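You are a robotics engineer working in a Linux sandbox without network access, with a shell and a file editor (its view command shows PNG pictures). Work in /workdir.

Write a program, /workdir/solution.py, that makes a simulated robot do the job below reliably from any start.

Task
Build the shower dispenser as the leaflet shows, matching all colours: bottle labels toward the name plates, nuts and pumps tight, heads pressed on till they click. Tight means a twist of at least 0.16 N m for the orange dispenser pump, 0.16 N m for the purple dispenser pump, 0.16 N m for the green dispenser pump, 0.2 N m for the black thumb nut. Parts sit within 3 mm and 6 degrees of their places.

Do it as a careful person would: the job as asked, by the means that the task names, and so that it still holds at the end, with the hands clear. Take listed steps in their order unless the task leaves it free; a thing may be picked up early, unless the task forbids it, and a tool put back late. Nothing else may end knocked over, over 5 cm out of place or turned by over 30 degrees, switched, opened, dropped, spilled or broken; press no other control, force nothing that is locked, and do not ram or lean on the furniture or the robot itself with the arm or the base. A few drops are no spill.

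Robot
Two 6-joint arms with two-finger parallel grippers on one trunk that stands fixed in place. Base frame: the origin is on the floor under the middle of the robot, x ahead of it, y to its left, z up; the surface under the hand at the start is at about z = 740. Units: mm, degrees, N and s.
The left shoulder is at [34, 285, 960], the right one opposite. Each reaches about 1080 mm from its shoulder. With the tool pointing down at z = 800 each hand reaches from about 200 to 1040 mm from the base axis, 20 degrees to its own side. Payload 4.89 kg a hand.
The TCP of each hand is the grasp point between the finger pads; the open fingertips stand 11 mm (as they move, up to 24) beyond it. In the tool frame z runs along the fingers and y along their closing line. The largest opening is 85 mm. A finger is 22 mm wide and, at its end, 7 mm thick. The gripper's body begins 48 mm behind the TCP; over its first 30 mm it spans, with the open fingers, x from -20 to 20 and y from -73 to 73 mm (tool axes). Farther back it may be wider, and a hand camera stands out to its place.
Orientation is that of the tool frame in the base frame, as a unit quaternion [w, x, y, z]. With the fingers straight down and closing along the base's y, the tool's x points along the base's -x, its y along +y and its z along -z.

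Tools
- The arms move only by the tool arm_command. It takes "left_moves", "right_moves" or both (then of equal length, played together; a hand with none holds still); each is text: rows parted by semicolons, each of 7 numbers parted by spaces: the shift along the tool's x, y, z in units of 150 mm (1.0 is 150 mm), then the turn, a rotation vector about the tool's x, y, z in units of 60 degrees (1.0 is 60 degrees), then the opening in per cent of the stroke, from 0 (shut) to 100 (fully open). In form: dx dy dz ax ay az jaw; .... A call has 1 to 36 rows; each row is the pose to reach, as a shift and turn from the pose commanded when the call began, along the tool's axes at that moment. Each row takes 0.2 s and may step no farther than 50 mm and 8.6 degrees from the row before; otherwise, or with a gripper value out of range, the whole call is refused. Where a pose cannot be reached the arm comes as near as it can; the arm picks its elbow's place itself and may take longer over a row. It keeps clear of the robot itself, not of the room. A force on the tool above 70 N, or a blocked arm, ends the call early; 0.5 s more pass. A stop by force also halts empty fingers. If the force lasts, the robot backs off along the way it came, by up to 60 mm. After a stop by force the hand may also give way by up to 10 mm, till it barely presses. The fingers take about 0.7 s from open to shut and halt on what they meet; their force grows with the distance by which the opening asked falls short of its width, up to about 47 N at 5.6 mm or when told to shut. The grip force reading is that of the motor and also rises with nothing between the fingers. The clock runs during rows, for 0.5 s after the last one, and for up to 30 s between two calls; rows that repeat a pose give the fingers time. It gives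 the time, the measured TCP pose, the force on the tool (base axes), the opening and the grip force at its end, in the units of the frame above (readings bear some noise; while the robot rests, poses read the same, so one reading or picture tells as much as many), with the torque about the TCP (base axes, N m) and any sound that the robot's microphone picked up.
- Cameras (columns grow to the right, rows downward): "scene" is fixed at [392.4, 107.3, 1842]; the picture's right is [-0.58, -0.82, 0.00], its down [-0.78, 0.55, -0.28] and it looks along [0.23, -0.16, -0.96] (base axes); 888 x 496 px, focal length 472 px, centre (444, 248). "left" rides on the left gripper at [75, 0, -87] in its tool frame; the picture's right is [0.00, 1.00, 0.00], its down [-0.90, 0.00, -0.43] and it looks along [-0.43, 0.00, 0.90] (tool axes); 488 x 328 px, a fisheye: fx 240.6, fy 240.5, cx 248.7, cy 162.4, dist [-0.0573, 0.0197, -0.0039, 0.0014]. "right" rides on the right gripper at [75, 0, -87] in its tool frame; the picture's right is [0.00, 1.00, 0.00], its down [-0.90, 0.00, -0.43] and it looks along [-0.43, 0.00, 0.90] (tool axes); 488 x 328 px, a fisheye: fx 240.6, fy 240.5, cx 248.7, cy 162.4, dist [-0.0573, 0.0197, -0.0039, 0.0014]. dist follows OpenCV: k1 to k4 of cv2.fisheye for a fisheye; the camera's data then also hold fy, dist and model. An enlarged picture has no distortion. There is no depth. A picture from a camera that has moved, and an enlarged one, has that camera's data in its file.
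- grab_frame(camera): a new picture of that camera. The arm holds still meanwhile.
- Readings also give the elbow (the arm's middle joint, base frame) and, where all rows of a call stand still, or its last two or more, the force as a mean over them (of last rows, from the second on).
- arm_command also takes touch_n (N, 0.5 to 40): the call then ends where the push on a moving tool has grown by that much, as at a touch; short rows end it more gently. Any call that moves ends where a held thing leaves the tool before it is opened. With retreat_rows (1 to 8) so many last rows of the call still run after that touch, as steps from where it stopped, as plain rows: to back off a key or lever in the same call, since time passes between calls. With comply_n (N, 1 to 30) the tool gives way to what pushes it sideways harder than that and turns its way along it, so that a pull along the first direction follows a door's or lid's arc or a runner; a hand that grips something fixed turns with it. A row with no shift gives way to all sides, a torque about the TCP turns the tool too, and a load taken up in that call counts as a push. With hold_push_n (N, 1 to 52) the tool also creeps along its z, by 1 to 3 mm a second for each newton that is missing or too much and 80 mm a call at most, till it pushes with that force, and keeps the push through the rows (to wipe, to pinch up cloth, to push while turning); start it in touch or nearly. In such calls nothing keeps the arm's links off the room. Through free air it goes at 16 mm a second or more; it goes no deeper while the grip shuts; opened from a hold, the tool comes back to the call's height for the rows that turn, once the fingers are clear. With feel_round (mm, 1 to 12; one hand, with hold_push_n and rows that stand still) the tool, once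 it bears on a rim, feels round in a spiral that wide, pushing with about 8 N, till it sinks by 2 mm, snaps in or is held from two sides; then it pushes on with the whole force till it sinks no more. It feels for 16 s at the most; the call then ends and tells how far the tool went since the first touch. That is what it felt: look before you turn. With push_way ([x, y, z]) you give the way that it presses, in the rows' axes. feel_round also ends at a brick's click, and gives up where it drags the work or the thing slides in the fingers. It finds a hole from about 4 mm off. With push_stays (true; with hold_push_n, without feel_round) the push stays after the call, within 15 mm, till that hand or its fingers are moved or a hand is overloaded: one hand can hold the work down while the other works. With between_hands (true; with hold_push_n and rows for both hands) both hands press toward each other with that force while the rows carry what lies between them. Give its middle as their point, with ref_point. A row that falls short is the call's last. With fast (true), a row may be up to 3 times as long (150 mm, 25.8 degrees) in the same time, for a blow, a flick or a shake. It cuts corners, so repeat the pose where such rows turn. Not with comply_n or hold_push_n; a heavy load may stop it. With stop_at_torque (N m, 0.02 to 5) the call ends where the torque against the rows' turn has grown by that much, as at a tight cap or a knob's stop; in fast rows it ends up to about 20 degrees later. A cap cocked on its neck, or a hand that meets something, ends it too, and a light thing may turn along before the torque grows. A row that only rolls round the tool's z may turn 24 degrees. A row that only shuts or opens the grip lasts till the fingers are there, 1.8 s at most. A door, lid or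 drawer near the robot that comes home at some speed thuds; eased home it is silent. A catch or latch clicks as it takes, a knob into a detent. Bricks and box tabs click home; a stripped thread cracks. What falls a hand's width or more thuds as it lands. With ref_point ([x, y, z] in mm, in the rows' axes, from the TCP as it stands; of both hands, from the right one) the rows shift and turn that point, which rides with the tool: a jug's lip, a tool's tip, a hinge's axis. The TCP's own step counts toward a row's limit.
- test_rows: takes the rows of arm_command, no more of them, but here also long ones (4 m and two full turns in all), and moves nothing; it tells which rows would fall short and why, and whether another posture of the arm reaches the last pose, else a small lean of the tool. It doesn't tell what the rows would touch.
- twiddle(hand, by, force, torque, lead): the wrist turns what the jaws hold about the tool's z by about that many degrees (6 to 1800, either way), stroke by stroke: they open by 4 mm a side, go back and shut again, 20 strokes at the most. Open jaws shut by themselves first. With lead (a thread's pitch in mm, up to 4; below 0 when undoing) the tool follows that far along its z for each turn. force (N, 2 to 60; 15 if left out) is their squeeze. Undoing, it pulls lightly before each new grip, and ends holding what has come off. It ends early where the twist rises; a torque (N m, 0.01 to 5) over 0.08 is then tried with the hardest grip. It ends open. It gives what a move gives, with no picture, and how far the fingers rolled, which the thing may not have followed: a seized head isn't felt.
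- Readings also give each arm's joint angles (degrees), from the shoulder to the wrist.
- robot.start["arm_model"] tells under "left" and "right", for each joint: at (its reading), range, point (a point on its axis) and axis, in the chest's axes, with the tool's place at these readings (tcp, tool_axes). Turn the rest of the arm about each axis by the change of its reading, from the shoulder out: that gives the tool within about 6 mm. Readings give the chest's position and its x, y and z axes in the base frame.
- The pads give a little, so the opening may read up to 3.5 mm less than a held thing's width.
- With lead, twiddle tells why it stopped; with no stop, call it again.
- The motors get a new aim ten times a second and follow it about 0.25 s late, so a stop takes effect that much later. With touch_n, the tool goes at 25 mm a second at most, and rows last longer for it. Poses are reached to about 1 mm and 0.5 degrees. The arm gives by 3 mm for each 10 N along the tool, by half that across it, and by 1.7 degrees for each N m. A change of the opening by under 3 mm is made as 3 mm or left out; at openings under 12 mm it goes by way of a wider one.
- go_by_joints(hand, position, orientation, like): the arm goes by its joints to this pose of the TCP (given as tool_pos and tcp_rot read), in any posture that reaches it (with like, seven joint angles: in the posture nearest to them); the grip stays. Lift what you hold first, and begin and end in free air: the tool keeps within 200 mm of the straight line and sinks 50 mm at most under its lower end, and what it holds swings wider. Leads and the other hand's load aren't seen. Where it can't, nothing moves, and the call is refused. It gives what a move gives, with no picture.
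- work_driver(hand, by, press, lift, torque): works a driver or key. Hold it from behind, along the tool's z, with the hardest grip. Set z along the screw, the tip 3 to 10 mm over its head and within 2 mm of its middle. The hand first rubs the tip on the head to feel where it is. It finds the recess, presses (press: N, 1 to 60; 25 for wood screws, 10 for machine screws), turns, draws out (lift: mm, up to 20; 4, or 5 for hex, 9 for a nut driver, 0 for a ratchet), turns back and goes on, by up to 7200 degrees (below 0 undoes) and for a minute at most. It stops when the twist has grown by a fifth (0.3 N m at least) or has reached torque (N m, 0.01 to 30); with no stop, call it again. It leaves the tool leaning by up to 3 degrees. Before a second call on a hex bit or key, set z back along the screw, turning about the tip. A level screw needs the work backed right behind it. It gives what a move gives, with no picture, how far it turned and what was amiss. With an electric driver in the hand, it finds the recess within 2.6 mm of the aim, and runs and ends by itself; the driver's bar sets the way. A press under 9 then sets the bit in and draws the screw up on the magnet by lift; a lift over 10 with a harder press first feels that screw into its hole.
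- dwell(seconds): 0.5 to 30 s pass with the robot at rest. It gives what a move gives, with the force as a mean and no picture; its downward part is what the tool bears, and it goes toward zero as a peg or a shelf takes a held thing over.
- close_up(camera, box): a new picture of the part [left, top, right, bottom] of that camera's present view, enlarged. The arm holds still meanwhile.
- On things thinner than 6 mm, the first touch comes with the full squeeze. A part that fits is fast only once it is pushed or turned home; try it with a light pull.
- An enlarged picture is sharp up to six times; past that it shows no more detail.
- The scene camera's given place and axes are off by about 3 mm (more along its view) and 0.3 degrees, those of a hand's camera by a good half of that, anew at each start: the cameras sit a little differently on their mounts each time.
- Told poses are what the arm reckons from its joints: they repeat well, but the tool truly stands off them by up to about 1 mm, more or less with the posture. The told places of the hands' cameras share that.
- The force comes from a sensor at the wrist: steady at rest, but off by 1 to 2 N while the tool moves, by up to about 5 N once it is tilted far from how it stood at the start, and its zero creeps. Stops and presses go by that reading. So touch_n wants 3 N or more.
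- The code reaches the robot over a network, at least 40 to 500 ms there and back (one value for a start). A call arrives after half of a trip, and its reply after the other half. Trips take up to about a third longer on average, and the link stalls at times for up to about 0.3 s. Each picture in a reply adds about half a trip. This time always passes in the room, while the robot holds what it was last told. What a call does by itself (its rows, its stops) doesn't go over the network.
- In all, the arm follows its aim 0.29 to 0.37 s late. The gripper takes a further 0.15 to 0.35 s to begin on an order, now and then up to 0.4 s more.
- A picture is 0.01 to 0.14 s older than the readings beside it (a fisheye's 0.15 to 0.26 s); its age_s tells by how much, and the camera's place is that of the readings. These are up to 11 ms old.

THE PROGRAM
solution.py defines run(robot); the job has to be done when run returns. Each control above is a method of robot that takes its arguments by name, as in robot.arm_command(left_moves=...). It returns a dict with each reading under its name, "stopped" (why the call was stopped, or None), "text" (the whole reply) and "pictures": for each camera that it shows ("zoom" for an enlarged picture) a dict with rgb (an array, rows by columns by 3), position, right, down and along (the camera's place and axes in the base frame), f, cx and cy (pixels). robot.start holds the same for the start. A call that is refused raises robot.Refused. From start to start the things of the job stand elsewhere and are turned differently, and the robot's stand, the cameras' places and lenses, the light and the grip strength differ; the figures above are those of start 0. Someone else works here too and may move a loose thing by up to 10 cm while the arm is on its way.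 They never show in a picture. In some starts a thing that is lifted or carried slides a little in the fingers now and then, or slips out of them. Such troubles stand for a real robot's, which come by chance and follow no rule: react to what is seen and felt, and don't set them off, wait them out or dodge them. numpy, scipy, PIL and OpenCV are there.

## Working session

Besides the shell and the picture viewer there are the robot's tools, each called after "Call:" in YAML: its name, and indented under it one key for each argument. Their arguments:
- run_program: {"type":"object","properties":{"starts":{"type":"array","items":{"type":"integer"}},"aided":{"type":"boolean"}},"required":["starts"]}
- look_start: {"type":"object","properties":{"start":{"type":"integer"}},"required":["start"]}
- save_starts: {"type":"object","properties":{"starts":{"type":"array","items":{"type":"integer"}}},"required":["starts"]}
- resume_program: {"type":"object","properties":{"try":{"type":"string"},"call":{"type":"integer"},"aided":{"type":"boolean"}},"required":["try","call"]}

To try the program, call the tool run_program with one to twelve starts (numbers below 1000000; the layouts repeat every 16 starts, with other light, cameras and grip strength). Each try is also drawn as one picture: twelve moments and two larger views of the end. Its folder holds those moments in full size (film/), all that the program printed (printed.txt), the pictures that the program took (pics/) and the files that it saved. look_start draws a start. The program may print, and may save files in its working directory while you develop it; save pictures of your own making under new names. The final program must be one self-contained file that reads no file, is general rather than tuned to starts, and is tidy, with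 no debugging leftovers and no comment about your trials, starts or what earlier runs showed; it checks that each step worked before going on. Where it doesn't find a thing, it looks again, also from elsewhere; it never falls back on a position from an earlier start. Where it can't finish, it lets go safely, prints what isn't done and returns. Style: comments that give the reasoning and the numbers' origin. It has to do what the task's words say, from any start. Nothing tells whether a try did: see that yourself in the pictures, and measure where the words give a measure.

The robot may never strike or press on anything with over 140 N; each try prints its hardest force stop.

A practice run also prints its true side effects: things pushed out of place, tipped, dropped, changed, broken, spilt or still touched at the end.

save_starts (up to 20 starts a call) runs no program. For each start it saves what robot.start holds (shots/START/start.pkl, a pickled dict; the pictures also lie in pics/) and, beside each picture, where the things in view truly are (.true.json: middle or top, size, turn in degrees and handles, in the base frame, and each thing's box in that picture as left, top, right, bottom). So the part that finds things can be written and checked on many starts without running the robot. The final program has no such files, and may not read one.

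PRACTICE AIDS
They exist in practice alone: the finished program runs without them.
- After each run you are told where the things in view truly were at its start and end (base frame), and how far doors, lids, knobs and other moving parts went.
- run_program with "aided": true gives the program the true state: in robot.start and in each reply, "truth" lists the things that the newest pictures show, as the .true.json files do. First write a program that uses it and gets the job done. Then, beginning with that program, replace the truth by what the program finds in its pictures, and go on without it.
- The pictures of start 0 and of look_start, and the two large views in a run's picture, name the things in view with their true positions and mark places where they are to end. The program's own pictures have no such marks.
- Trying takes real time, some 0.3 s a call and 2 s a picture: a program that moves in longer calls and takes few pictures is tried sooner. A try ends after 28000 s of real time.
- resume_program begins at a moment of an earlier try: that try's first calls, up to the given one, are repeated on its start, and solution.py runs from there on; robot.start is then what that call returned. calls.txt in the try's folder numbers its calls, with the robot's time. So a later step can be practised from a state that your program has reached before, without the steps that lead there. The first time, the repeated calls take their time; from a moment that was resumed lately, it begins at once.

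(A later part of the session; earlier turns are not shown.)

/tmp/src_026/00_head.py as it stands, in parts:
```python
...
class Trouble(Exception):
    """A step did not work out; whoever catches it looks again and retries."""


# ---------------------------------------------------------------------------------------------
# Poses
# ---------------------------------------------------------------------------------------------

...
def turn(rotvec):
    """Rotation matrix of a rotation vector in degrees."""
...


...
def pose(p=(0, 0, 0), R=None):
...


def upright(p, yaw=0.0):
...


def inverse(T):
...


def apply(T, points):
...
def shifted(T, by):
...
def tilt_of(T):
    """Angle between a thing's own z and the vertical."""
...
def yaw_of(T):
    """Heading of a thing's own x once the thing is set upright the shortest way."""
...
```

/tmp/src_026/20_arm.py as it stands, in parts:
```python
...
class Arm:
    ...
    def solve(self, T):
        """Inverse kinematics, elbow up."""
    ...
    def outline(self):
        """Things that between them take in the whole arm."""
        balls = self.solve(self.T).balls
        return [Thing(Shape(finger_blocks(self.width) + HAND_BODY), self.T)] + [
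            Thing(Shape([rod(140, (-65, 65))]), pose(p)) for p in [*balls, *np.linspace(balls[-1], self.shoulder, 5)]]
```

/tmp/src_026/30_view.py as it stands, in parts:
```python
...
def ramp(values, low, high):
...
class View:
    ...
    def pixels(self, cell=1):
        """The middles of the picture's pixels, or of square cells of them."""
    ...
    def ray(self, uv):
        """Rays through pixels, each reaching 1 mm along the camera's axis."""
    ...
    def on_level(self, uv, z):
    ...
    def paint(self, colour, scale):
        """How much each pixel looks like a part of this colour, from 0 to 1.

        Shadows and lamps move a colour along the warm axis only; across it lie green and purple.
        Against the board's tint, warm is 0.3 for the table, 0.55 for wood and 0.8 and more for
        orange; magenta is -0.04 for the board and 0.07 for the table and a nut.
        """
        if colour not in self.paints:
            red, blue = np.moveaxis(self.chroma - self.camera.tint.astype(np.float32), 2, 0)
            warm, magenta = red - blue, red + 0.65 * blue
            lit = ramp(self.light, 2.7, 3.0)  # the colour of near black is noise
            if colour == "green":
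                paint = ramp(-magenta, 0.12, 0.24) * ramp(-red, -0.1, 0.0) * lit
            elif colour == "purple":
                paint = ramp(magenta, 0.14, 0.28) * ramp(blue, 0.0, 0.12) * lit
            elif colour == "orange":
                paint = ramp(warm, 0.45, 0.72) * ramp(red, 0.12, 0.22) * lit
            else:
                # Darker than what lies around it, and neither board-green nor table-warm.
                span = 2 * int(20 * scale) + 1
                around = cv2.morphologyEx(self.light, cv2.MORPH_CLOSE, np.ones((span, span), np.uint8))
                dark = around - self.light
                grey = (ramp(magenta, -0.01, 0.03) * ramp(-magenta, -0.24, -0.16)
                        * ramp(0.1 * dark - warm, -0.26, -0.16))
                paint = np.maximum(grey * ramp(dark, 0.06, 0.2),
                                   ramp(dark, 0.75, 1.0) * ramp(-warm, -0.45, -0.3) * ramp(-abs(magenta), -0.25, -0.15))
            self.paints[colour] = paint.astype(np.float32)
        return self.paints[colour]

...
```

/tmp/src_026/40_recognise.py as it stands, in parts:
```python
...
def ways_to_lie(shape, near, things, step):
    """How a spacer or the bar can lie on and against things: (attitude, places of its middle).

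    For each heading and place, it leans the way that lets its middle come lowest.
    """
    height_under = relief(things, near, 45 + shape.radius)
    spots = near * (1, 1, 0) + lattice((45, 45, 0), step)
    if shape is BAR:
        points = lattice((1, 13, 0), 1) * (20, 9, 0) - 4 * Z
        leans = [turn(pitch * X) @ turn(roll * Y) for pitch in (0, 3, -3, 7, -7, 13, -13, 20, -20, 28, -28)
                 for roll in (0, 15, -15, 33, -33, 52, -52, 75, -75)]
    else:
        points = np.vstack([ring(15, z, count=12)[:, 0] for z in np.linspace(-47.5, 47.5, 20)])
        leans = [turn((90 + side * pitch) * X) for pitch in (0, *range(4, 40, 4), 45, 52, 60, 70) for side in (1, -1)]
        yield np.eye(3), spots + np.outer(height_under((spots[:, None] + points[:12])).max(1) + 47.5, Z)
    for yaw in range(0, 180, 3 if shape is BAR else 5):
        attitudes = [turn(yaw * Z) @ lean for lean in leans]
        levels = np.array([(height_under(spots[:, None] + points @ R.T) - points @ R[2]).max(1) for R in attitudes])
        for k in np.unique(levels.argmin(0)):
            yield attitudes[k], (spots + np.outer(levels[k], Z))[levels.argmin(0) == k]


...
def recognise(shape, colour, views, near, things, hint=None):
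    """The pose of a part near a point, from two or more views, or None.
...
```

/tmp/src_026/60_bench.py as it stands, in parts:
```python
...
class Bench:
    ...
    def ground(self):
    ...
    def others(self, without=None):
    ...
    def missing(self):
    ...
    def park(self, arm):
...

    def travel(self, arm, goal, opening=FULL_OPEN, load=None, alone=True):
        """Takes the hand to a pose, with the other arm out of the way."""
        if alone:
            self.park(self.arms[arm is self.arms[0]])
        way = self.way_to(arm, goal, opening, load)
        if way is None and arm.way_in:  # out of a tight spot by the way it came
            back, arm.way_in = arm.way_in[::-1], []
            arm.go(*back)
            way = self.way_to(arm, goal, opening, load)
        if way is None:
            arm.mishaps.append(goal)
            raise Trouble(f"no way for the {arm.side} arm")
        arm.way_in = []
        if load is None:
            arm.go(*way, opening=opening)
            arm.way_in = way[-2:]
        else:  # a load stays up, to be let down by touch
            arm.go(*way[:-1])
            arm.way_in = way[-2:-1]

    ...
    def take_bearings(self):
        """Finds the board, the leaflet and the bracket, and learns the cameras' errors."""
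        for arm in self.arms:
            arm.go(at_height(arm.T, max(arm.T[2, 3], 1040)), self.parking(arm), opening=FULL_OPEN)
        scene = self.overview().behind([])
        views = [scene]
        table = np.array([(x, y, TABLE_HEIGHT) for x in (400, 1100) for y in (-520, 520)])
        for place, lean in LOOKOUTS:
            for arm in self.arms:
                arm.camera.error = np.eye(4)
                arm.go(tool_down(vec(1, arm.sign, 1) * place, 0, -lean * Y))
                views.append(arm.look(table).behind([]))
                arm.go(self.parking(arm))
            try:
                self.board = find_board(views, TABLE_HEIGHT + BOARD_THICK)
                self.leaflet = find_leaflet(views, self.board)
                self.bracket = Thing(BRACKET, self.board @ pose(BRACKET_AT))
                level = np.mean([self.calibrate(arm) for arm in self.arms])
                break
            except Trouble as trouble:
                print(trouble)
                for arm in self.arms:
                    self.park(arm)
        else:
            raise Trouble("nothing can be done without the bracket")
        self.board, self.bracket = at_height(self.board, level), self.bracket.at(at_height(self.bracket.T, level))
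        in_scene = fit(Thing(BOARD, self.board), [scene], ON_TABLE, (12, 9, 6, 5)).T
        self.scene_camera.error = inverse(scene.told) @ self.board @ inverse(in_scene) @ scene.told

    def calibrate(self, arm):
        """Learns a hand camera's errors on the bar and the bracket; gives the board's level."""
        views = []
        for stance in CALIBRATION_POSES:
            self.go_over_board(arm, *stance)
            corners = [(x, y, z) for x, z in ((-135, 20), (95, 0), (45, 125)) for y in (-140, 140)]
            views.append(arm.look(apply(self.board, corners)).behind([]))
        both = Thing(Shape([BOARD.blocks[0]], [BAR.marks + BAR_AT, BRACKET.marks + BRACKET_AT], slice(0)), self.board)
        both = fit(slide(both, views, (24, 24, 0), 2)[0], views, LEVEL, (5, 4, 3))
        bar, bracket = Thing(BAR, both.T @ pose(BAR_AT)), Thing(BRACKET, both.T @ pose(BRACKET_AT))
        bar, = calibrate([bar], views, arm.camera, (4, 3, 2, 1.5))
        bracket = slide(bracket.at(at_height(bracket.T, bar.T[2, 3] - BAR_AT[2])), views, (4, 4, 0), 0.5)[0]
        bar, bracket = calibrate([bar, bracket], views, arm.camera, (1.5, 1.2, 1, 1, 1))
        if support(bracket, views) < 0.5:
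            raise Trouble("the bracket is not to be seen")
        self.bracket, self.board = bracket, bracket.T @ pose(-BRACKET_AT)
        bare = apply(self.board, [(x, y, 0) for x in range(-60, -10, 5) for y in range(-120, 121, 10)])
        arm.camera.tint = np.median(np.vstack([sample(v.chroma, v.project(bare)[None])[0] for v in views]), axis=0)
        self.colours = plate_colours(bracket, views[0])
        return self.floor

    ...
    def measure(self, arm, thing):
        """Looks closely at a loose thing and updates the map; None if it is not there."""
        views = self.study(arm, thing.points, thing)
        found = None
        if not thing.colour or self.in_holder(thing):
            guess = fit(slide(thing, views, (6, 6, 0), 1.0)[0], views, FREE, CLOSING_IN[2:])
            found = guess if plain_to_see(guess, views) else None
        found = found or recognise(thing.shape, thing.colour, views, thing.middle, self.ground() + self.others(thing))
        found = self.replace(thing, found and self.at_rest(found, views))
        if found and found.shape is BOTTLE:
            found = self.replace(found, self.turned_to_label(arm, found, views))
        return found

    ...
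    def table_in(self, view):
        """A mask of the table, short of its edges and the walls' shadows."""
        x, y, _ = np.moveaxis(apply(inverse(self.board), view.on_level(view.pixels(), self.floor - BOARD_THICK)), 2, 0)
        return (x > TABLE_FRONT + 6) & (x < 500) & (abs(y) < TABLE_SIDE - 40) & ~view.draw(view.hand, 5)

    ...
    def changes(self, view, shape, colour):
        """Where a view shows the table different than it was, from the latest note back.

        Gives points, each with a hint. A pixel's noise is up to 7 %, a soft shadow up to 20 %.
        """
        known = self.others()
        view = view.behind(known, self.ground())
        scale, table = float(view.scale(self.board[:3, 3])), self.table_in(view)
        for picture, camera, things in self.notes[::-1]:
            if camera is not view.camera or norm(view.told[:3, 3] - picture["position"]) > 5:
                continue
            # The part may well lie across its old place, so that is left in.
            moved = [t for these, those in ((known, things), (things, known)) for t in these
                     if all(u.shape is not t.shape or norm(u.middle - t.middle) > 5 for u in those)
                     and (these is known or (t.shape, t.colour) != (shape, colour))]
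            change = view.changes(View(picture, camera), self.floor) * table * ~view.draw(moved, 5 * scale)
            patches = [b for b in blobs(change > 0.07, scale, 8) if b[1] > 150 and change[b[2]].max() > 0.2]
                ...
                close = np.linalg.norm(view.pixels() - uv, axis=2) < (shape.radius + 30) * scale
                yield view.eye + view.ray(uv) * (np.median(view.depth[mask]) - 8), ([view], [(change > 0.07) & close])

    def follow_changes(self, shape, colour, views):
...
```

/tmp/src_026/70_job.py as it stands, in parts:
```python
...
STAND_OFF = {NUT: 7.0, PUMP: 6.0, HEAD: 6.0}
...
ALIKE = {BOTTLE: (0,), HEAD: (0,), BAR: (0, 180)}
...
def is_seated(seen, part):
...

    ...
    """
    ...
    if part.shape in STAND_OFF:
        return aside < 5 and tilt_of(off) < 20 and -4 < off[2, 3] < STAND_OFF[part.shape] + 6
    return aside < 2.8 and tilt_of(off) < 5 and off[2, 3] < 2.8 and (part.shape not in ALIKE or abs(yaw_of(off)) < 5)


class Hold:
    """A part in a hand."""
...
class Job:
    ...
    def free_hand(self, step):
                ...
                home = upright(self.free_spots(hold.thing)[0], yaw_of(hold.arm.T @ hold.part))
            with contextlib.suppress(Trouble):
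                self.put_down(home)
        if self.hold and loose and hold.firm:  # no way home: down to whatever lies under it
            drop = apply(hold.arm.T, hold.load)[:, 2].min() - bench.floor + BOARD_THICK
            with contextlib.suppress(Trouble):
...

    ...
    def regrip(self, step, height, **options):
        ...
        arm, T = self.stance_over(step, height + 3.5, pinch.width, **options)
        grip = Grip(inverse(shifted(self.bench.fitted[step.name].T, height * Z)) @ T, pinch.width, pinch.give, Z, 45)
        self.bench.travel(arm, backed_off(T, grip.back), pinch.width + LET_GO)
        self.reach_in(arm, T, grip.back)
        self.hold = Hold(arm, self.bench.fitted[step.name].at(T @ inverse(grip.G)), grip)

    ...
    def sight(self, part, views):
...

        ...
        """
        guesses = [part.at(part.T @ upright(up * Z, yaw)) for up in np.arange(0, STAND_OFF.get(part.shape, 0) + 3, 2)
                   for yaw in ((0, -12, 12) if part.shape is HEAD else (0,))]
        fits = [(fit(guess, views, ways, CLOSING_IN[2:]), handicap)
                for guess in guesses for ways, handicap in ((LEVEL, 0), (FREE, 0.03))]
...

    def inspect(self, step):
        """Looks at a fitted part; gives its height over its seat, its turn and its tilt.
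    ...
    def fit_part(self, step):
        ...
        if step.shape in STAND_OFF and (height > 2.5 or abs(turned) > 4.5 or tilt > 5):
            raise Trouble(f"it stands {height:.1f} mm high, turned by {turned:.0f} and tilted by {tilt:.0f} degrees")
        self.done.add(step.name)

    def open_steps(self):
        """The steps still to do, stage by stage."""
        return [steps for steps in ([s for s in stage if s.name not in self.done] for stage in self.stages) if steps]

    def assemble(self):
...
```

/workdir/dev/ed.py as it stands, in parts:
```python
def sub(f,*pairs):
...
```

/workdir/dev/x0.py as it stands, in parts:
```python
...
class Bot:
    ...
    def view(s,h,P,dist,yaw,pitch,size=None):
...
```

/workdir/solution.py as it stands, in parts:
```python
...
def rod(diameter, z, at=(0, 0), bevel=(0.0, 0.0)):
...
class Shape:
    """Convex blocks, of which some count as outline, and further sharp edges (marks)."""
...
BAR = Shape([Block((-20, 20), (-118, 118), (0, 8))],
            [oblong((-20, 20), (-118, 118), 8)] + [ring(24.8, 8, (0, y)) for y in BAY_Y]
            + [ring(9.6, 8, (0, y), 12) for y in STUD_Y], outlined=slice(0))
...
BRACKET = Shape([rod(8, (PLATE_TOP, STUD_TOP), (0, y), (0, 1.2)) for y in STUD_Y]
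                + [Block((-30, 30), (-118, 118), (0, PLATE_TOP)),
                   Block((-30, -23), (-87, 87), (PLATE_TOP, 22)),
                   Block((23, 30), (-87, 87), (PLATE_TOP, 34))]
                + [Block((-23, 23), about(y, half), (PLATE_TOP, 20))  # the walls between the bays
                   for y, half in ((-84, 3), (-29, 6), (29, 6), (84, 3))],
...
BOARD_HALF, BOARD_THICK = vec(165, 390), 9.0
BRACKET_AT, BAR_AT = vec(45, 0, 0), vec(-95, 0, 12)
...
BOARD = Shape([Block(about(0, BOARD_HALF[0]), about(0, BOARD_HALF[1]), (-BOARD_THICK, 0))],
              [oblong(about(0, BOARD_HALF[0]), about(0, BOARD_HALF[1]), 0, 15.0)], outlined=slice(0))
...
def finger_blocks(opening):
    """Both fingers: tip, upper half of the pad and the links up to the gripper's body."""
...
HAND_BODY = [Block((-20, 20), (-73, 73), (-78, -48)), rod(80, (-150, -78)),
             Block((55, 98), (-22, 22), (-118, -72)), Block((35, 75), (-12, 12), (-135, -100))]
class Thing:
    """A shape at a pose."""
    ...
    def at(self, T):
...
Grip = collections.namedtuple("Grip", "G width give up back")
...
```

```bash
cd /workdir/dev; cat ed.py; cat > /tmp/e.py <<'E'
from ed import *
sub('00_head.py','''    """A step did not work out; whoever catches it looks again and retries."""
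''','''    """A step did not work out; whoever catches it looks again and retries."""


# A picture that shows too little can also make a fit fail in its arithmetic.
SETBACKS = (Trouble, ValueError, cv2.error)
''')
sub('70_job.py','''                with contextlib.suppress(Trouble):
                    self.inspect(step)
        if kind in bench.missing():
            with contextlib.suppress(Trouble):''','''                with contextlib.suppress(*SETBACKS):
                    self.inspect(step)
        if kind in bench.missing():
            with contextlib.suppress(*SETBACKS):''')
sub('70_job.py','''            except Trouble as trouble:
                print(f"{step.name}: {trouble}")''','''            except SETBACKS as trouble:
                print(f"{step.name}: {trouble}")''')
sub('70_job.py','''    except Trouble as trouble:
        print(trouble)
    for arm in job.bench.arms:
        with contextlib.suppress(Trouble):
            job.bench.park(arm)
''','''    except SETBACKS as trouble:
        print(trouble)
    job.bench.withdraw()
''')
sub('60_bench.py','''    def travel(self, arm, goal''','''    def withdraw(self):
        """Takes both hands clear. Till the bracket is found, they have only been in free air."""
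        if self.bracket:
            for arm in self.arms:
                with contextlib.suppress(Trouble):
                    self.park(arm)

    def travel(self, arm, goal''')
sub('60_bench.py','''            except Trouble as trouble:
                print(trouble)
                for arm in self.arms:
                    self.park(arm)
''','''            except SETBACKS as trouble:
                print(trouble)
                self.withdraw()
''')
# long lines
sub('30_view.py','''                paint = np.maximum(grey * ramp(dark, 0.06, 0.2),
                                   ramp(dark, 0.75, 1.0) * ramp(-warm, -0.45, -0.3) * ramp(-abs(magenta), -0.25, -0.15))
''','''                deep = ramp(dark, 0.75, 1.0) * ramp(-warm, -0.45, -0.3) * ramp(-abs(magenta), -0.25, -0.15)
                paint = np.maximum(grey * ramp(dark, 0.06, 0.2), deep)
''')
sub('20_arm.py','''        balls = self.solve(self.T).balls
        return [Thing(Shape(finger_blocks(self.width) + HAND_BODY), self.T)] + [
            Thing(Shape([rod(140, (-65, 65))]), pose(p)) for p in [*balls, *np.linspace(balls[-1], self.shoulder, 5)]]
''','''        balls, link = self.solve(self.T).balls, Shape([rod(140, (-65, 65))])
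        return [Thing(Shape(finger_blocks(self.width) + HAND_BODY), self.T),
                *(Thing(link, pose(p)) for p in [*balls, *np.linspace(balls[-1], self.shoulder, 5)])]
''')
sub('40_recognise.py','''        leans = [turn((90 + side * pitch) * X) for pitch in (0, *range(4, 40, 4), 45, 52, 60, 70) for side in (1, -1)]
''','''        leans = [turn((90 + side * pitch) * X)
                 for pitch in (*range(0, 40, 4), 45, 52, 60, 70) for side in (1, -1)]
''')
sub('60_bench.py','''        both = Thing(Shape([BOARD.blocks[0]], [BAR.marks + BAR_AT, BRACKET.marks + BRACKET_AT], slice(0)), self.board)
''','''        marks = [BAR.marks + BAR_AT, BRACKET.marks + BRACKET_AT]
        both = Thing(Shape(BOARD.blocks, marks, outlined=slice(0)), self.board)
''')
sub('60_bench.py','''        found = found or recognise(thing.shape, thing.colour, views, thing.middle, self.ground() + self.others(thing))
''','''        found = found or recognise(thing.shape, thing.colour, views, thing.middle,
                                   self.ground() + self.others(thing))
''')
sub('60_bench.py','''        x, y, _ = np.moveaxis(apply(inverse(self.board), view.on_level(view.pixels(), self.floor - BOARD_THICK)), 2, 0)
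''','''        points = view.on_level(view.pixels(), self.floor - BOARD_THICK)
        x, y, _ = np.moveaxis(apply(inverse(self.board), points), 2, 0)
''')
sub('60_bench.py','''                yield view.eye + view.ray(uv) * (np.median(view.depth[mask]) - 8), ([view], [(change > 0.07) & close])
''','''                point = view.eye + view.ray(uv) * (np.median(view.depth[mask]) - 8)
                yield point, ([view], [(change > 0.07) & close])
''')
sub('70_job.py','''    return aside < 2.8 and tilt_of(off) < 5 and off[2, 3] < 2.8 and (part.shape not in ALIKE or abs(yaw_of(off)) < 5)
''','''    turned = abs(yaw_of(off)) if part.shape in ALIKE else 0
    return max(aside, off[2, 3]) < 2.8 and max(tilt_of(off), turned) < 5  # the task allows 3 and 6
''')
sub('70_job.py','''        grip = Grip(inverse(shifted(self.bench.fitted[step.name].T, height * Z)) @ T, pinch.width, pinch.give, Z, 45)
''','''        part = self.bench.fitted[step.name]
        grip = Grip(inverse(shifted(part.T, height * Z)) @ T, pinch.width, pinch.give, Z, 45)
''')
sub('70_job.py','''Hold(arm, self.bench.fitted[step.name].at(T @ inverse(grip.G)), grip)''','''Hold(arm, part.at(T @ inverse(grip.G)), grip)''')
sub('70_job.py','''        guesses = [part.at(part.T @ upright(up * Z, yaw)) for up in np.arange(0, STAND_OFF.get(part.shape, 0) + 3, 2)
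''','''        guesses = [part.at(part.T @ upright(up * Z, yaw))
                   for up in np.arange(0, STAND_OFF.get(part.shape, 0) + 3, 2)
''')
sub('70_job.py','''            raise Trouble(f"it stands {height:.1f} mm high, turned by {turned:.0f} and tilted by {tilt:.0f} degrees")
''','''            raise Trouble(f"it is {height:.1f} mm high, turned by {turned:.0f} and tilted by {tilt:.0f} degrees")
''')
sub('70_job.py','''        return [steps for steps in ([s for s in stage if s.name not in self.done] for stage in self.stages) if steps]
''','''        remaining = ([step for step in stage if step.name not in self.done] for stage in self.stages)
        return [steps for steps in remaining if steps]
''')
E
PYTHONPATH=. python3 /tmp/e.py; ./build.sh; awk 'length>116{print FILENAME": "FNR": "length}' src/*.py; timeout 500 python3 dry.py 1,9 2>&1 | tail; grep -n -i -E "spy|truth|pickle|open\(|start ?[0-9]|trial|TODO|debug" ../solution.py
```

```text
def sub(f,*pairs):
    s=open('/workdir/dev/src/'+f).read()
    for a,b in zip(pairs[::2],pairs[1::2]):
        assert s.count(a)==1,(f,a,s.count(a)); s=s.replace(a,b)
    open('/workdir/dev/src/'+f,'w').write(s)
def cut(f,a,b,new):
    s=open('/workdir/dev/src/'+f).read(); i=s.index(a); j=s.index(b,i) if b else len(s)
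    open('/workdir/dev/src/'+f,'w').write(s[:i]+new+s[j:])
2386 ../solution.py
start 1 [635. -40.]
      orange head right w 35.3 open 51.3 tip [7.6 2.  7.3] yaw/lean 10 15 -> -15 15 tilt 0->0
   done 14 clock 826 cpu 30
start 9 [585. -40.]
      purple bottle left w 44 open 60 tip [-13.    0.   70.5] yaw/lean -131 30 -> -0 60 tilt 90->0
      purple head right w 21 open 37 tip [-3.   0.   3.5] yaw/lean 21 39 -> 180 0 tilt 39->0
   done 14 clock 833 cpu 33
```

Call:
run_program:
  starts: [200,201,202,203,204,205,206,207,208,209,210,211]

```text
start 200: the program ran to its end; ended at 2040 s after 703 calls; force stops 0; side effects: none; picture: runs/027_start200/film.png
truly, at the start (base frame, mm): orange dispenser bottle middle [695.0, 305.0, 809.0], turned -90.0 degrees; purple dispenser bottle middle [643.0, 428.0, 809.0], turned -150.0 degrees; green dispenser bottle middle [445.0, 322.0, 809.0], turned 158.0 degrees; dispenser spacer tube middle [585.0, 420.0, 796.0], turned -90.0 degrees; dispenser spacer tube middle [585.0, 340.0, 796.0], turned -90.0 degrees; dispenser lock bar middle [490.0, 110.0, 765.0], turned -90.0 degrees; orange dispenser pump middle [695.0, -170.0, 809.0], turned -90.0 degrees; orange pump head middle [632.0, -185.0, 758.0], turned -25.0 degrees; purple dispenser pump middle [695.0, -236.0, 809.0], turned -90.0 degrees; green dispenser pump middle [695.0, -104.0, 809.0], turned -90.0 degrees; green pump head middle [470.0, -267.0, 758.0], turned -8.0 degrees; black thumb nut middle [631.0, 349.0, 756.0], turned -46.0 degrees; black thumb nut middle [548.0, -296.0, 752.0], turned 175.0 degrees; dispenser parts board middle [585.0, 110.0, 782.0], turned -90.0 degrees; dispenser bracket middle [630.0, 110.0, 809.0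], turned -90.0 degrees; dispenser leaflet middle [899.0, 37.0, 873.0], turned -85.0 degrees
truly, at the end (base frame, mm): orange dispenser bottle middle [631.0, 169.0, 814.0], turned -90.0 degrees; purple dispenser bottle middle [630.0, 111.0, 814.0], turned -90.0 degrees; green dispenser bottle middle [630.0, 52.0, 814.0], turned -89.0 degrees; dispenser spacer tube middle [629.0, 214.0, 801.0], turned -35.0 degrees; dispenser spacer tube middle [629.0, 6.0, 801.0], turned -144.0 degrees; dispenser lock bar middle [630.0, 111.0, 853.0], turned -90.0 degrees; orange dispenser pump middle [631.0, 169.0, 846.0], turned -96.0 degrees; orange pump head middle [623.0, 169.0, 897.0], turned -91.0 degrees; purple dispenser pump middle [630.0, 111.0, 846.0], turned -66.0 degrees; purple pump head middle [623.0, 111.0, 897.0], turned -90.0 degrees; green dispenser pump middle [630.0, 52.0, 846.0], turned -92.0 degrees; green pump head middle [623.0, 52.0, 897.0], turned -90.0 degrees; black thumb nut middle [630.0, 214.0, 864.0], turned -76.0 degrees; black thumb nut middle [630.0, 6.0, 864.0], turned -121.0 degrees
truly, parts that move: teal box left side turns from 90 (shut) to 0 (open) degrees: 0 at the start, 0 to 0 on the way, 0 at the end; teal box left front ear turns from 90 (shut) to 0 (open) degrees: -0 at the start, -0 to -0 on the way, -0 at the end
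purple pump: it does not go in
The dispenser is built.

start 201: the program ran to its end; ended at 2019 s after 609 calls; force stops 0; side effects: none; picture: runs/027_start201/film.png
truly, at the start (base frame, mm): orange dispenser bottle middle [532.0, 141.0, 809.0], turned 9.0 degrees; purple dispenser bottle middle [817.0, 312.0, 762.0], turned 42.0 degrees; green dispenser bottle middle [502.0, 241.0, 809.0], turned 99.0 degrees; dispenser spacer tube middle [585.0, 270.0, 796.0], turned -90.0 degrees; dispenser spacer tube middle [585.0, 190.0, 796.0], turned -90.0 degrees; dispenser lock bar middle [490.0, -40.0, 765.0], turned -90.0 degrees; orange dispenser pump middle [695.0, -320.0, 809.0], turned -90.0 degrees; orange pump head middle [588.0, -422.0, 758.0], turned -111.0 degrees; purple dispenser pump middle [695.0, -386.0, 809.0], turned -90.0 degrees; purple pump head middle [404.0, -137.0, 749.0], turned -111.0 degrees; green dispenser pump middle [695.0, -254.0, 809.0], turned -90.0 degrees; green pump head middle [489.0, -296.0, 758.0], turned 37.0 degrees; black thumb nut middle [434.0, 164.0, 756.0], turned 9.0 degrees; black thumb nut middle [482.0, -349.0, 756.0], turned -117.0 degrees; dispenser bracket middle [630.0, -40.0, 809.0], turned -90.0 degrees; dispenser parts board middle [585.0, -40.0, 782.0], turned -90.0 degrees
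truly, at the end (base frame, mm): orange dispenser bottle middle [631.0, 19.0, 814.0], turned -89.0 degrees; purple dispenser bottle middle [631.0, -39.0, 814.0], turned -89.0 degrees; green dispenser bottle middle [631.0, -97.0, 814.0], turned -89.0 degrees; dispenser spacer tube middle [631.0, 65.0, 801.0], turned -160.0 degrees; dispenser spacer tube middle [631.0, -143.0, 801.0], turned -152.0 degrees; dispenser lock bar middle [631.0, -39.0, 853.0], turned -90.0 degrees; orange dispenser pump middle [631.0, 19.0, 846.0], turned -50.0 degrees; orange pump head middle [623.0, 19.0, 897.0], turned -90.0 degrees; purple dispenser pump middle [631.0, -39.0, 846.0], turned -69.0 degrees; purple pump head middle [624.0, -39.0, 897.0], turned -89.0 degrees; green dispenser pump middle [631.0, -97.0, 846.0], turned -61.0 degrees; green pump head middle [624.0, -97.0, 897.0], turned -90.0 degrees; black thumb nut middle [631.0, -143.0, 864.0], turned -7.0 degrees; black thumb nut middle [630.0, 65.0, 864.0], turned -125.0 degrees
The dispenser is built.

start 202: the program ran to its end; ended at 1902 s after 643 calls; force stops 0; side effects: none; picture: runs/027_start202/film.png
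truly, at the start (base frame, mm): orange dispenser bottle middle [794.0, 122.0, 809.0], turned 66.0 degrees; purple dispenser bottle middle [618.0, 304.0, 809.0], turned 164.0 degrees; green dispenser bottle middle [894.0, 333.0, 809.0], turned 114.0 degrees; dispenser spacer tube middle [735.0, 270.0, 796.0], turned -90.0 degrees; dispenser spacer tube middle [735.0, 190.0, 796.0], turned -90.0 degrees; dispenser lock bar middle [640.0, -40.0, 765.0], turned -90.0 degrees; orange dispenser pump middle [845.0, -320.0, 809.0], turned -90.0 degrees; orange pump head middle [700.0, -407.0, 758.0], turned 9.0 degrees; purple dispenser pump middle [845.0, -386.0, 809.0], turned -90.0 degrees; purple pump head middle [578.0, -178.0, 758.0], turned -106.0 degrees; green dispenser pump middle [845.0, -254.0, 809.0], turned -90.0 degrees; green pump head middle [806.0, -445.0, 749.0], turned -59.0 degrees; black thumb nut middle [813.0, 230.0, 756.0], turned 115.0 degrees; black thumb nut middle [648.0, -440.0, 749.0], turned 99.0 degrees; dispenser parts board middle [735.0, -40.0, 782.0], turned -90.0 degrees; dispenser bracket middle [780.0, -40.0, 809.0], turned -90.0 degrees
truly, at the end (base frame, mm): orange dispenser bottle middle [781.0, 18.0, 814.0], turned -89.0 degrees; purple dispenser bottle middle [781.0, -40.0, 814.0], turned -89.0 degrees; green dispenser bottle middle [781.0, -97.0, 814.0], turned -90.0 degrees; dispenser spacer tube middle [780.0, 64.0, 801.0], turned -146.0 degrees; dispenser spacer tube middle [780.0, -144.0, 801.0], turned -151.0 degrees; dispenser lock bar middle [780.0, -40.0, 853.0], turned -91.0 degrees; orange dispenser pump middle [781.0, 18.0, 846.0], turned -84.0 degrees; orange pump head middle [773.0, 18.0, 897.0], turned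 -90.0 degrees; purple dispenser pump middle [781.0, -40.0, 846.0], turned -91.0 degrees; purple pump head middle [773.0, -40.0, 897.0], turned -90.0 degrees; green dispenser pump middle [781.0, -97.0, 846.0], turned -73.0 degrees; green pump head middle [773.0, -97.0, 897.0], turned -90.0 degrees; black thumb nut middle [781.0, 64.0, 864.0], turned 100.0 degrees; black thumb nut middle [780.0, -144.0, 864.0], turned 173.0 degrees
green head: it is no longer there
The dispenser is built.

start 203: the program ran to its end; ended at 1605 s after 543 calls; force stops 0; side effects: none; picture: runs/027_start203/film.png
truly, at the start (base frame, mm): orange dispenser bottle middle [685.0, 213.0, 809.0], turned 106.0 degrees; purple dispenser bottle middle [693.0, 297.0, 809.0], turned -165.0 degrees; green dispenser bottle middle [548.0, 346.0, 809.0], turned 139.0 degrees; dispenser spacer tube middle [635.0, 320.0, 796.0], turned -90.0 degrees; dispenser spacer tube middle [635.0, 240.0, 796.0], turned -90.0 degrees; dispenser lock bar middle [540.0, 10.0, 765.0], turned -90.0 degrees; orange dispenser pump middle [745.0, -270.0, 809.0], turned -90.0 degrees; orange pump head middle [558.0, -326.0, 758.0], turned -159.0 degrees; purple dispenser pump middle [745.0, -336.0, 809.0], turned -90.0 degrees; purple pump head middle [488.0, -209.0, 758.0], turned 83.0 degrees; green dispenser pump middle [745.0, -204.0, 809.0], turned -90.0 degrees; green pump head middle [717.0, -422.0, 749.0], turned 146.0 degrees; black thumb nut middle [586.0, 269.0, 756.0], turned 33.0 degrees; black thumb nut middle [618.0, -354.0, 756.0], turned -93.0 degrees; dispenser bracket middle [680.0, 10.0, 809.0], turned -90.0 degrees; dispenser parts board middle [635.0, 10.0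, 782.0], turned -90.0 degrees
truly, at the end (base frame, mm): orange dispenser bottle middle [681.0, 69.0, 814.0], turned -90.0 degrees; purple dispenser bottle middle [681.0, 11.0, 814.0], turned -90.0 degrees; green dispenser bottle middle [680.0, -47.0, 814.0], turned -89.0 degrees; dispenser spacer tube middle [680.0, 114.0, 801.0], turned -144.0 degrees; dispenser spacer tube middle [680.0, -93.0, 801.0], turned -144.0 degrees; dispenser lock bar middle [681.0, 10.0, 853.0], turned -90.0 degrees; orange dispenser pump middle [681.0, 69.0, 846.0], turned -55.0 degrees; orange pump head middle [674.0, 69.0, 897.0], turned -90.0 degrees; purple dispenser pump middle [681.0, 11.0, 846.0], turned -97.0 degrees; purple pump head middle [673.0, 11.0, 897.0], turned -90.0 degrees; green dispenser pump middle [680.0, -47.0, 846.0], turned -78.0 degrees; green pump head middle [673.0, -47.0, 897.0], turned -91.0 degrees; black thumb nut middle [680.0, 114.0, 864.0], turned 12.0 degrees; black thumb nut middle [680.0, -94.0, 864.0], turned -88.0 degrees
The dispenser is built.

start 204: the program ran to its end; ended at 1766 s after 579 calls; force stops 0; side effects: none; picture: runs/027_start204/film.png
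truly, at the start (base frame, mm): orange dispenser bottle middle [705.0, 68.0, 809.0], turned -19.0 degrees; purple dispenser bottle middle [750.0, 336.0, 809.0], turned 66.0 degrees; green dispenser bottle middle [839.0, 320.0, 809.0], turned -59.0 degrees; dispenser spacer tube middle [735.0, 270.0, 796.0], turned -90.0 degrees; dispenser spacer tube middle [735.0, 190.0, 796.0], turned -90.0 degrees; dispenser lock bar middle [640.0, -40.0, 765.0], turned -90.0 degrees; orange dispenser pump middle [845.0, -320.0, 809.0], turned -90.0 degrees; orange pump head middle [774.0, -470.0, 749.0], turned -172.0 degrees; purple dispenser pump middle [845.0, -386.0, 809.0], turned -90.0 degrees; purple pump head middle [583.0, -379.0, 758.0], turned -81.0 degrees; green dispenser pump middle [845.0, -254.0, 809.0], turned -90.0 degrees; green pump head middle [757.0, -357.0, 758.0], turned 101.0 degrees; black thumb nut middle [618.0, 184.0, 756.0], turned -50.0 degrees; black thumb nut middle [800.0, -410.0, 756.0], turned -174.0 degrees; dispenser bracket middle [780.0, -40.0, 809.0], turned -90.0 degrees; dispenser parts board middle [735.0, -40.0, 782.0], turned -90.0 degrees
truly, at the end (base frame, mm): orange dispenser bottle middle [781.0, 19.0, 814.0], turned -89.0 degrees; purple dispenser bottle middle [781.0, -39.0, 814.0], turned -89.0 degrees; green dispenser bottle middle [781.0, -97.0, 814.0], turned -90.0 degrees; dispenser spacer tube middle [781.0, 65.0, 801.0], turned -147.0 degrees; dispenser spacer tube middle [780.0, -144.0, 801.0], turned -152.0 degrees; dispenser lock bar middle [780.0, -39.0, 853.0], turned -90.0 degrees; orange dispenser pump middle [781.0, 19.0, 846.0], turned -52.0 degrees; orange pump head middle [774.0, 19.0, 897.0], turned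 -90.0 degrees; purple dispenser pump middle [781.0, -39.0, 846.0], turned -89.0 degrees; purple pump head middle [774.0, -39.0, 897.0], turned -90.0 degrees; green dispenser pump middle [781.0, -97.0, 846.0], turned -50.0 degrees; green pump head middle [774.0, -97.0, 896.0], turned -90.0 degrees; black thumb nut middle [781.0, 65.0, 864.0], turned -81.0 degrees; black thumb nut middle [780.0, -143.0, 864.0], turned 10.0 degrees
The dispenser is built.

start 205: the program ran to its end; ended at 1834 s after 597 calls; force stops 0; side effects: none; picture: runs/027_start205/film.png
truly, at the start (base frame, mm): orange dispenser bottle middle [880.0, 132.0, 809.0], turned 35.0 degrees; purple dispenser bottle middle [841.0, 323.0, 809.0], turned 11.0 degrees; green dispenser bottle middle [605.0, 237.0, 809.0], turned 76.0 degrees; dispenser spacer tube middle [735.0, 270.0, 796.0], turned -90.0 degrees; dispenser spacer tube middle [735.0, 190.0, 796.0], turned -90.0 degrees; dispenser lock bar middle [640.0, -40.0, 765.0], turned -90.0 degrees; orange dispenser pump middle [845.0, -320.0, 809.0], turned -90.0 degrees; orange pump head middle [845.0, -480.0, 749.0], turned -47.0 degrees; purple dispenser pump middle [845.0, -386.0, 809.0], turned -90.0 degrees; purple pump head middle [582.0, -156.0, 758.0], turned 134.0 degrees; green dispenser pump middle [845.0, -254.0, 809.0], turned -90.0 degrees; green pump head middle [779.0, -440.0, 749.0], turned 3.0 degrees; black thumb nut middle [666.0, 294.0, 756.0], turned -25.0 degrees; black thumb nut middle [636.0, -370.0, 756.0], turned -48.0 degrees; dispenser parts board middle [735.0, -40.0, 782.0], turned -90.0 degrees; dispenser bracket middle [780.0, -40.0, 809.0], turned -90.0 degrees
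truly, at the end (base frame, mm): orange dispenser bottle middle [780.0, 19.0, 814.0], turned -89.0 degrees; purple dispenser bottle middle [781.0, -39.0, 814.0], turned -90.0 degrees; green dispenser bottle middle [780.0, -97.0, 814.0], turned -89.0 degrees; dispenser spacer tube middle [780.0, 65.0, 801.0], turned -156.0 degrees; dispenser spacer tube middle [780.0, -143.0, 801.0], turned -154.0 degrees; dispenser lock bar middle [780.0, -39.0, 853.0], turned -90.0 degrees; orange dispenser pump middle [780.0, 19.0, 846.0], turned -32.0 degrees; orange pump head middle [773.0, 19.0, 897.0], turned -90.0 degrees; purple dispenser pump middle [781.0, -39.0, 846.0], turned -44.0 degrees; purple pump head middle [773.0, -39.0, 896.0], turned -90.0 degrees; green dispenser pump middle [780.0, -97.0, 846.0], turned -67.0 degrees; green pump head middle [773.0, -97.0, 897.0], turned -90.0 degrees; black thumb nut middle [780.0, 65.0, 864.0], turned -52.0 degrees; black thumb nut middle [780.0, -143.0, 864.0], turned -39.0 degrees
The dispenser is built.

start 206: the program ran to its end; ended at 1847 s after 564 calls; force stops 0; side effects: none; picture: runs/027_start206/film.png
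truly, at the start (base frame, mm): orange dispenser bottle middle [726.0, 143.0, 809.0], turned -80.0 degrees; purple dispenser bottle middle [634.0, 317.0, 809.0], turned 169.0 degrees; green dispenser bottle middle [825.0, 279.0, 762.0], turned 117.0 degrees; dispenser spacer tube middle [585.0, 270.0, 796.0], turned -90.0 degrees; dispenser spacer tube middle [585.0, 190.0, 796.0], turned -90.0 degrees; dispenser lock bar middle [490.0, -40.0, 765.0], turned -90.0 degrees; orange dispenser pump middle [695.0, -320.0, 809.0], turned -90.0 degrees; orange pump head middle [615.0, -327.0, 758.0], turned 93.0 degrees; purple dispenser pump middle [695.0, -386.0, 809.0], turned -90.0 degrees; purple pump head middle [428.0, -265.0, 758.0], turned 160.0 degrees; green dispenser pump middle [695.0, -254.0, 809.0], turned -90.0 degrees; green pump head middle [563.0, -479.0, 749.0], turned -57.0 degrees; black thumb nut middle [627.0, 179.0, 756.0], turned -10.0 degrees; black thumb nut middle [489.0, -273.0, 756.0], turned 117.0 degrees; dispenser parts board middle [585.0, -40.0, 782.0], turned -90.0 degrees; dispenser bracket middle [630.0, -40.0, 809.0], turned -90.0 degrees
truly, at the end (base frame, mm): orange dispenser bottle middle [631.0, 18.0, 814.0], turned -89.0 degrees; purple dispenser bottle middle [631.0, -40.0, 814.0], turned -90.0 degrees; green dispenser bottle middle [631.0, -98.0, 814.0], turned -89.0 degrees; dispenser spacer tube middle [631.0, 64.0, 801.0], turned -144.0 degrees; dispenser spacer tube middle [631.0, -145.0, 801.0], turned -149.0 degrees; dispenser lock bar middle [631.0, -41.0, 853.0], turned -90.0 degrees; orange dispenser pump middle [631.0, 18.0, 846.0], turned -48.0 degrees; orange pump head middle [624.0, 18.0, 897.0], turned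 -90.0 degrees; purple dispenser pump middle [631.0, -40.0, 846.0], turned -57.0 degrees; purple pump head middle [624.0, -40.0, 897.0], turned -90.0 degrees; green dispenser pump middle [631.0, -98.0, 846.0], turned -69.0 degrees; green pump head middle [623.0, -98.0, 897.0], turned -89.0 degrees; black thumb nut middle [631.0, 64.0, 864.0], turned -33.0 degrees; black thumb nut middle [630.0, -144.0, 864.0], turned 104.0 degrees
The dispenser is built.

start 207: the program ran to its end; ended at 2001 s after 635 calls; force stops 0; side effects: none; picture: runs/027_start207/film.png
truly, at the start (base frame, mm): orange dispenser bottle middle [622.0, 243.0, 809.0], turned 65.0 degrees; purple dispenser bottle middle [619.0, 433.0, 809.0], turned 103.0 degrees; green dispenser bottle middle [784.0, 274.0, 809.0], turned -175.0 degrees; dispenser spacer tube middle [685.0, 370.0, 796.0], turned -90.0 degrees; dispenser spacer tube middle [685.0, 290.0, 796.0], turned -90.0 degrees; dispenser lock bar middle [590.0, 60.0, 765.0], turned -90.0 degrees; orange dispenser pump middle [795.0, -220.0, 809.0], turned -90.0 degrees; orange pump head middle [798.0, -340.0, 749.0], turned -98.0 degrees; purple dispenser pump middle [795.0, -286.0, 809.0], turned -90.0 degrees; purple pump head middle [511.0, 56.0, 749.0], turned 48.0 degrees; green dispenser pump middle [795.0, -154.0, 809.0], turned -90.0 degrees; green pump head middle [699.0, -286.0, 758.0], turned -60.0 degrees; black thumb nut middle [510.0, 197.0, 749.0], turned 109.0 degrees; black thumb nut middle [627.0, -175.0, 756.0], turned 18.0 degrees; dispenser bracket middle [730.0, 60.0, 809.0], turned -90.0 degrees; dispenser parts board middle [685.0, 60.0, 782.0], turned -90.0 degrees
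truly, at the end (base frame, mm): orange dispenser bottle middle [730.0, 117.0, 814.0], turned -89.0 degrees; purple dispenser bottle middle [730.0, 59.0, 814.0], turned -89.0 degrees; green dispenser bottle middle [730.0, 2.0, 814.0], turned -89.0 degrees; dispenser spacer tube middle [729.0, 163.0, 801.0], turned -141.0 degrees; dispenser spacer tube middle [730.0, -45.0, 801.0], turned -143.0 degrees; dispenser lock bar middle [730.0, 59.0, 853.0], turned -90.0 degrees; orange dispenser pump middle [730.0, 117.0, 846.0], turned -47.0 degrees; orange pump head middle [723.0, 118.0, 897.0], turned -90.0 degrees; purple dispenser pump middle [730.0, 59.0, 846.0], turned -64.0 degrees; purple pump head middle [723.0, 59.0, 897.0], turned -89.0 degrees; green dispenser pump middle [730.0, 2.0, 846.0], turned -74.0 degrees; green pump head middle [723.0, 2.0, 896.0], turned -90.0 degrees; black thumb nut middle [730.0, 163.0, 864.0], turned -33.0 degrees; black thumb nut middle [730.0, -45.0, 864.0], turned -3.0 degrees
left nut: the left arm did not arrive: stopped in row 12 (left hand): the held thing left the tool; the commanded pose is now the measured one
The dispenser is built.

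start 208: the program ran to its end; ended at 2143 s after 665 calls; force stops 0; side effects: none; picture: runs/027_start208/film.png
truly, at the start (base frame, mm): orange dispenser bottle middle [531.0, 77.0, 809.0], turned 67.0 degrees; purple dispenser bottle middle [601.0, 291.0, 809.0], turned 132.0 degrees; green dispenser bottle middle [471.0, 197.0, 809.0], turned -111.0 degrees; dispenser spacer tube middle [635.0, 220.0, 796.0], turned -90.0 degrees; dispenser spacer tube middle [635.0, 140.0, 796.0], turned -90.0 degrees; dispenser lock bar middle [540.0, -90.0, 765.0], turned -90.0 degrees; orange dispenser pump middle [745.0, -370.0, 809.0], turned -90.0 degrees; orange pump head middle [744.0, -524.0, 749.0], turned -120.0 degrees; purple dispenser pump middle [745.0, -436.0, 809.0], turned -90.0 degrees; green dispenser pump middle [745.0, -304.0, 809.0], turned -90.0 degrees; green pump head middle [610.0, -344.0, 758.0], turned -95.0 degrees; black thumb nut middle [463.0, 23.0, 752.0], turned 31.0 degrees; black thumb nut middle [544.0, -446.0, 756.0], turned 134.0 degrees; dispenser parts board middle [635.0, -90.0, 782.0], turned -90.0 degrees; dispenser bracket middle [680.0, -90.0, 809.0], turned -90.0 degrees
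truly, at the end (base frame, mm): orange dispenser bottle middle [680.0, -32.0, 814.0], turned -89.0 degrees; purple dispenser bottle middle [680.0, -90.0, 814.0], turned -89.0 degrees; green dispenser bottle middle [680.0, -148.0, 814.0], turned -89.0 degrees; dispenser spacer tube middle [680.0, 14.0, 801.0], turned -153.0 degrees; dispenser spacer tube middle [680.0, -193.0, 801.0], turned -69.0 degrees; dispenser lock bar middle [680.0, -89.0, 853.0], turned -90.0 degrees; orange dispenser pump middle [680.0, -32.0, 846.0], turned -89.0 degrees; orange pump head middle [673.0, -32.0, 897.0], turned -90.0 degrees; purple dispenser pump middle [680.0, -90.0, 846.0], turned -63.0 degrees; purple pump head middle [673.0, -90.0, 897.0], turned -90.0 degrees; green dispenser pump middle [680.0, -148.0, 846.0], turned -79.0 degrees; green pump head middle [673.0, -147.0, 897.0], turned -93.0 degrees; black thumb nut middle [680.0, 14.0, 864.0], turned -32.0 degrees; black thumb nut middle [680.0, -194.0, 864.0], turned 119.0 degrees
The dispenser is built.

start 209: the program ran to its end; ended at 1883 s after 594 calls; force stops 0; side effects: none; picture: runs/027_start209/film.png
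truly, at the start (base frame, mm): orange dispenser bottle middle [599.0, 127.0, 809.0], turned 138.0 degrees; purple dispenser bottle middle [506.0, 232.0, 809.0], turned -9.0 degrees; green dispenser bottle middle [553.0, 303.0, 809.0], turned -14.0 degrees; dispenser spacer tube middle [635.0, 270.0, 796.0], turned -90.0 degrees; dispenser spacer tube middle [635.0, 190.0, 796.0], turned -90.0 degrees; dispenser lock bar middle [540.0, -40.0, 765.0], turned -90.0 degrees; orange dispenser pump middle [745.0, -320.0, 809.0], turned -90.0 degrees; orange pump head middle [694.0, -377.0, 758.0], turned 25.0 degrees; purple dispenser pump middle [745.0, -386.0, 809.0], turned -90.0 degrees; purple pump head middle [478.0, -313.0, 758.0], turned -79.0 degrees; green dispenser pump middle [745.0, -254.0, 809.0], turned -90.0 degrees; green pump head middle [744.0, -462.0, 749.0], turned 26.0 degrees; black thumb nut middle [689.0, 310.0, 756.0], turned -21.0 degrees; black thumb nut middle [575.0, -355.0, 756.0], turned 167.0 degrees; dispenser parts board middle [635.0, -40.0, 782.0], turned -90.0 degrees; dispenser bracket middle [680.0, -40.0, 809.0], turned -90.0 degrees
truly, at the end (base frame, mm): orange dispenser bottle middle [681.0, 18.0, 814.0], turned -89.0 degrees; purple dispenser bottle middle [681.0, -40.0, 814.0], turned -90.0 degrees; green dispenser bottle middle [681.0, -98.0, 814.0], turned -90.0 degrees; dispenser spacer tube middle [680.0, 63.0, 801.0], turned -146.0 degrees; dispenser spacer tube middle [680.0, -144.0, 801.0], turned -152.0 degrees; dispenser lock bar middle [680.0, -40.0, 853.0], turned -90.0 degrees; orange dispenser pump middle [681.0, 18.0, 846.0], turned -84.0 degrees; orange pump head middle [673.0, 18.0, 897.0], turned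 -91.0 degrees; purple dispenser pump middle [681.0, -40.0, 846.0], turned -59.0 degrees; purple pump head middle [674.0, -40.0, 897.0], turned -89.0 degrees; green dispenser pump middle [681.0, -98.0, 846.0], turned -94.0 degrees; green pump head middle [674.0, -98.0, 897.0], turned -90.0 degrees; black thumb nut middle [680.0, 64.0, 864.0], turned -23.0 degrees; black thumb nut middle [680.0, -144.0, 864.0], turned 143.0 degrees
right nut: it is no longer there
The dispenser is built.

start 210: the program ran to its end; ended at 1718 s after 574 calls; force stops 0; side effects: none; picture: runs/027_start210/film.png
truly, at the start (base frame, mm): orange dispenser bottle middle [732.0, 143.0, 809.0], turned 47.0 degrees; purple dispenser bottle middle [484.0, 259.0, 809.0], turned 28.0 degrees; green dispenser bottle middle [554.0, 335.0, 809.0], turned -43.0 degrees; dispenser spacer tube middle [585.0, 270.0, 796.0], turned -90.0 degrees; dispenser spacer tube middle [585.0, 190.0, 796.0], turned -90.0 degrees; dispenser lock bar middle [490.0, -40.0, 765.0], turned -90.0 degrees; orange dispenser pump middle [695.0, -320.0, 809.0], turned -90.0 degrees; orange pump head middle [694.0, -431.0, 758.0], turned 77.0 degrees; purple dispenser pump middle [695.0, -386.0, 809.0], turned -90.0 degrees; purple pump head middle [441.0, -372.0, 758.0], turned 172.0 degrees; green dispenser pump middle [695.0, -254.0, 809.0], turned -90.0 degrees; green pump head middle [542.0, -293.0, 758.0], turned 71.0 degrees; black thumb nut middle [618.0, 310.0, 756.0], turned -7.0 degrees; black thumb nut middle [535.0, -386.0, 756.0], turned 111.0 degrees; dispenser parts board middle [585.0, -40.0, 782.0], turned -90.0 degrees; dispenser bracket middle [630.0, -40.0, 809.0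], turned -90.0 degrees
truly, at the end (base frame, mm): orange dispenser bottle middle [630.0, 19.0, 814.0], turned -89.0 degrees; purple dispenser bottle middle [630.0, -39.0, 814.0], turned -89.0 degrees; green dispenser bottle middle [631.0, -97.0, 814.0], turned -89.0 degrees; dispenser spacer tube middle [630.0, 64.0, 801.0], turned -157.0 degrees; dispenser spacer tube middle [630.0, -144.0, 801.0], turned -157.0 degrees; dispenser lock bar middle [630.0, -39.0, 853.0], turned -90.0 degrees; orange dispenser pump middle [630.0, 19.0, 846.0], turned -53.0 degrees; orange pump head middle [623.0, 19.0, 897.0], turned -90.0 degrees; purple dispenser pump middle [630.0, -39.0, 846.0], turned -64.0 degrees; purple pump head middle [623.0, -39.0, 897.0], turned -90.0 degrees; green dispenser pump middle [631.0, -97.0, 846.0], turned -57.0 degrees; green pump head middle [623.0, -97.0, 896.0], turned -89.0 degrees; black thumb nut middle [630.0, 65.0, 864.0], turned -7.0 degrees; black thumb nut middle [630.0, -143.0, 864.0], turned 120.0 degrees
The dispenser is built.

start 211: the program ran to its end; ended at 2042 s after 621 calls; force stops 0; side effects: none; picture: runs/027_start211/film.png
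truly, at the start (base frame, mm): orange dispenser bottle middle [688.0, 261.0, 809.0], turned -11.0 degrees; purple dispenser bottle middle [722.0, 520.0, 762.0], turned 125.0 degrees; green dispenser bottle middle [784.0, 381.0, 809.0], turned 43.0 degrees; dispenser spacer tube middle [635.0, 370.0, 796.0], turned -90.0 degrees; dispenser spacer tube middle [635.0, 290.0, 796.0], turned -90.0 degrees; dispenser lock bar middle [540.0, 60.0, 765.0], turned -90.0 degrees; orange dispenser pump middle [745.0, -220.0, 809.0], turned -90.0 degrees; orange pump head middle [586.0, -279.0, 758.0], turned 139.0 degrees; purple dispenser pump middle [745.0, -286.0, 809.0], turned -90.0 degrees; purple pump head middle [474.0, 27.0, 758.0], turned 27.0 degrees; green dispenser pump middle [745.0, -154.0, 809.0], turned -90.0 degrees; green pump head middle [657.0, -371.0, 749.0], turned -136.0 degrees; black thumb nut middle [508.0, 394.0, 756.0], turned 82.0 degrees; black thumb nut middle [647.0, -186.0, 756.0], turned -1.0 degrees; dispenser parts board middle [635.0, 60.0, 782.0], turned -90.0 degrees; dispenser bracket middle [680.0, 60.0, 809.0], turned -90.0 degrees
truly, at the end (base frame, mm): orange dispenser bottle middle [680.0, 118.0, 814.0], turned -89.0 degrees; purple dispenser bottle middle [680.0, 60.0, 814.0], turned -89.0 degrees; green dispenser bottle middle [680.0, 2.0, 814.0], turned -88.0 degrees; dispenser spacer tube middle [680.0, 164.0, 801.0], turned -143.0 degrees; dispenser spacer tube middle [679.0, -44.0, 801.0], turned -142.0 degrees; dispenser lock bar middle [680.0, 60.0, 853.0], turned -90.0 degrees; orange dispenser pump middle [680.0, 118.0, 846.0], turned -50.0 degrees; orange pump head middle [672.0, 118.0, 898.0], turned -89.0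 degrees; purple dispenser pump middle [680.0, 60.0, 846.0], turned -78.0 degrees; purple pump head middle [673.0, 60.0, 897.0], turned -91.0 degrees; green dispenser pump middle [680.0, 2.0, 846.0], turned -58.0 degrees; green pump head middle [774.0, -150.0, 758.0], turned 171.0 degrees; black thumb nut middle [680.0, 164.0, 864.0], turned 54.0 degrees; black thumb nut middle [680.0, -44.0, 864.0], turned -34.0 degrees
green head: it is no longer there
green head: the right arm did not arrive: stopped in row 15 (right hand): the held thing left the tool; the commanded pose is now the measured one
green head: there is no room to take it
green head: there is no room to take it
green head: there is no room to take it
green head: there is no room to take it
green head: there is no room to take it
the stages that follow build on this one
Not done: green head
```

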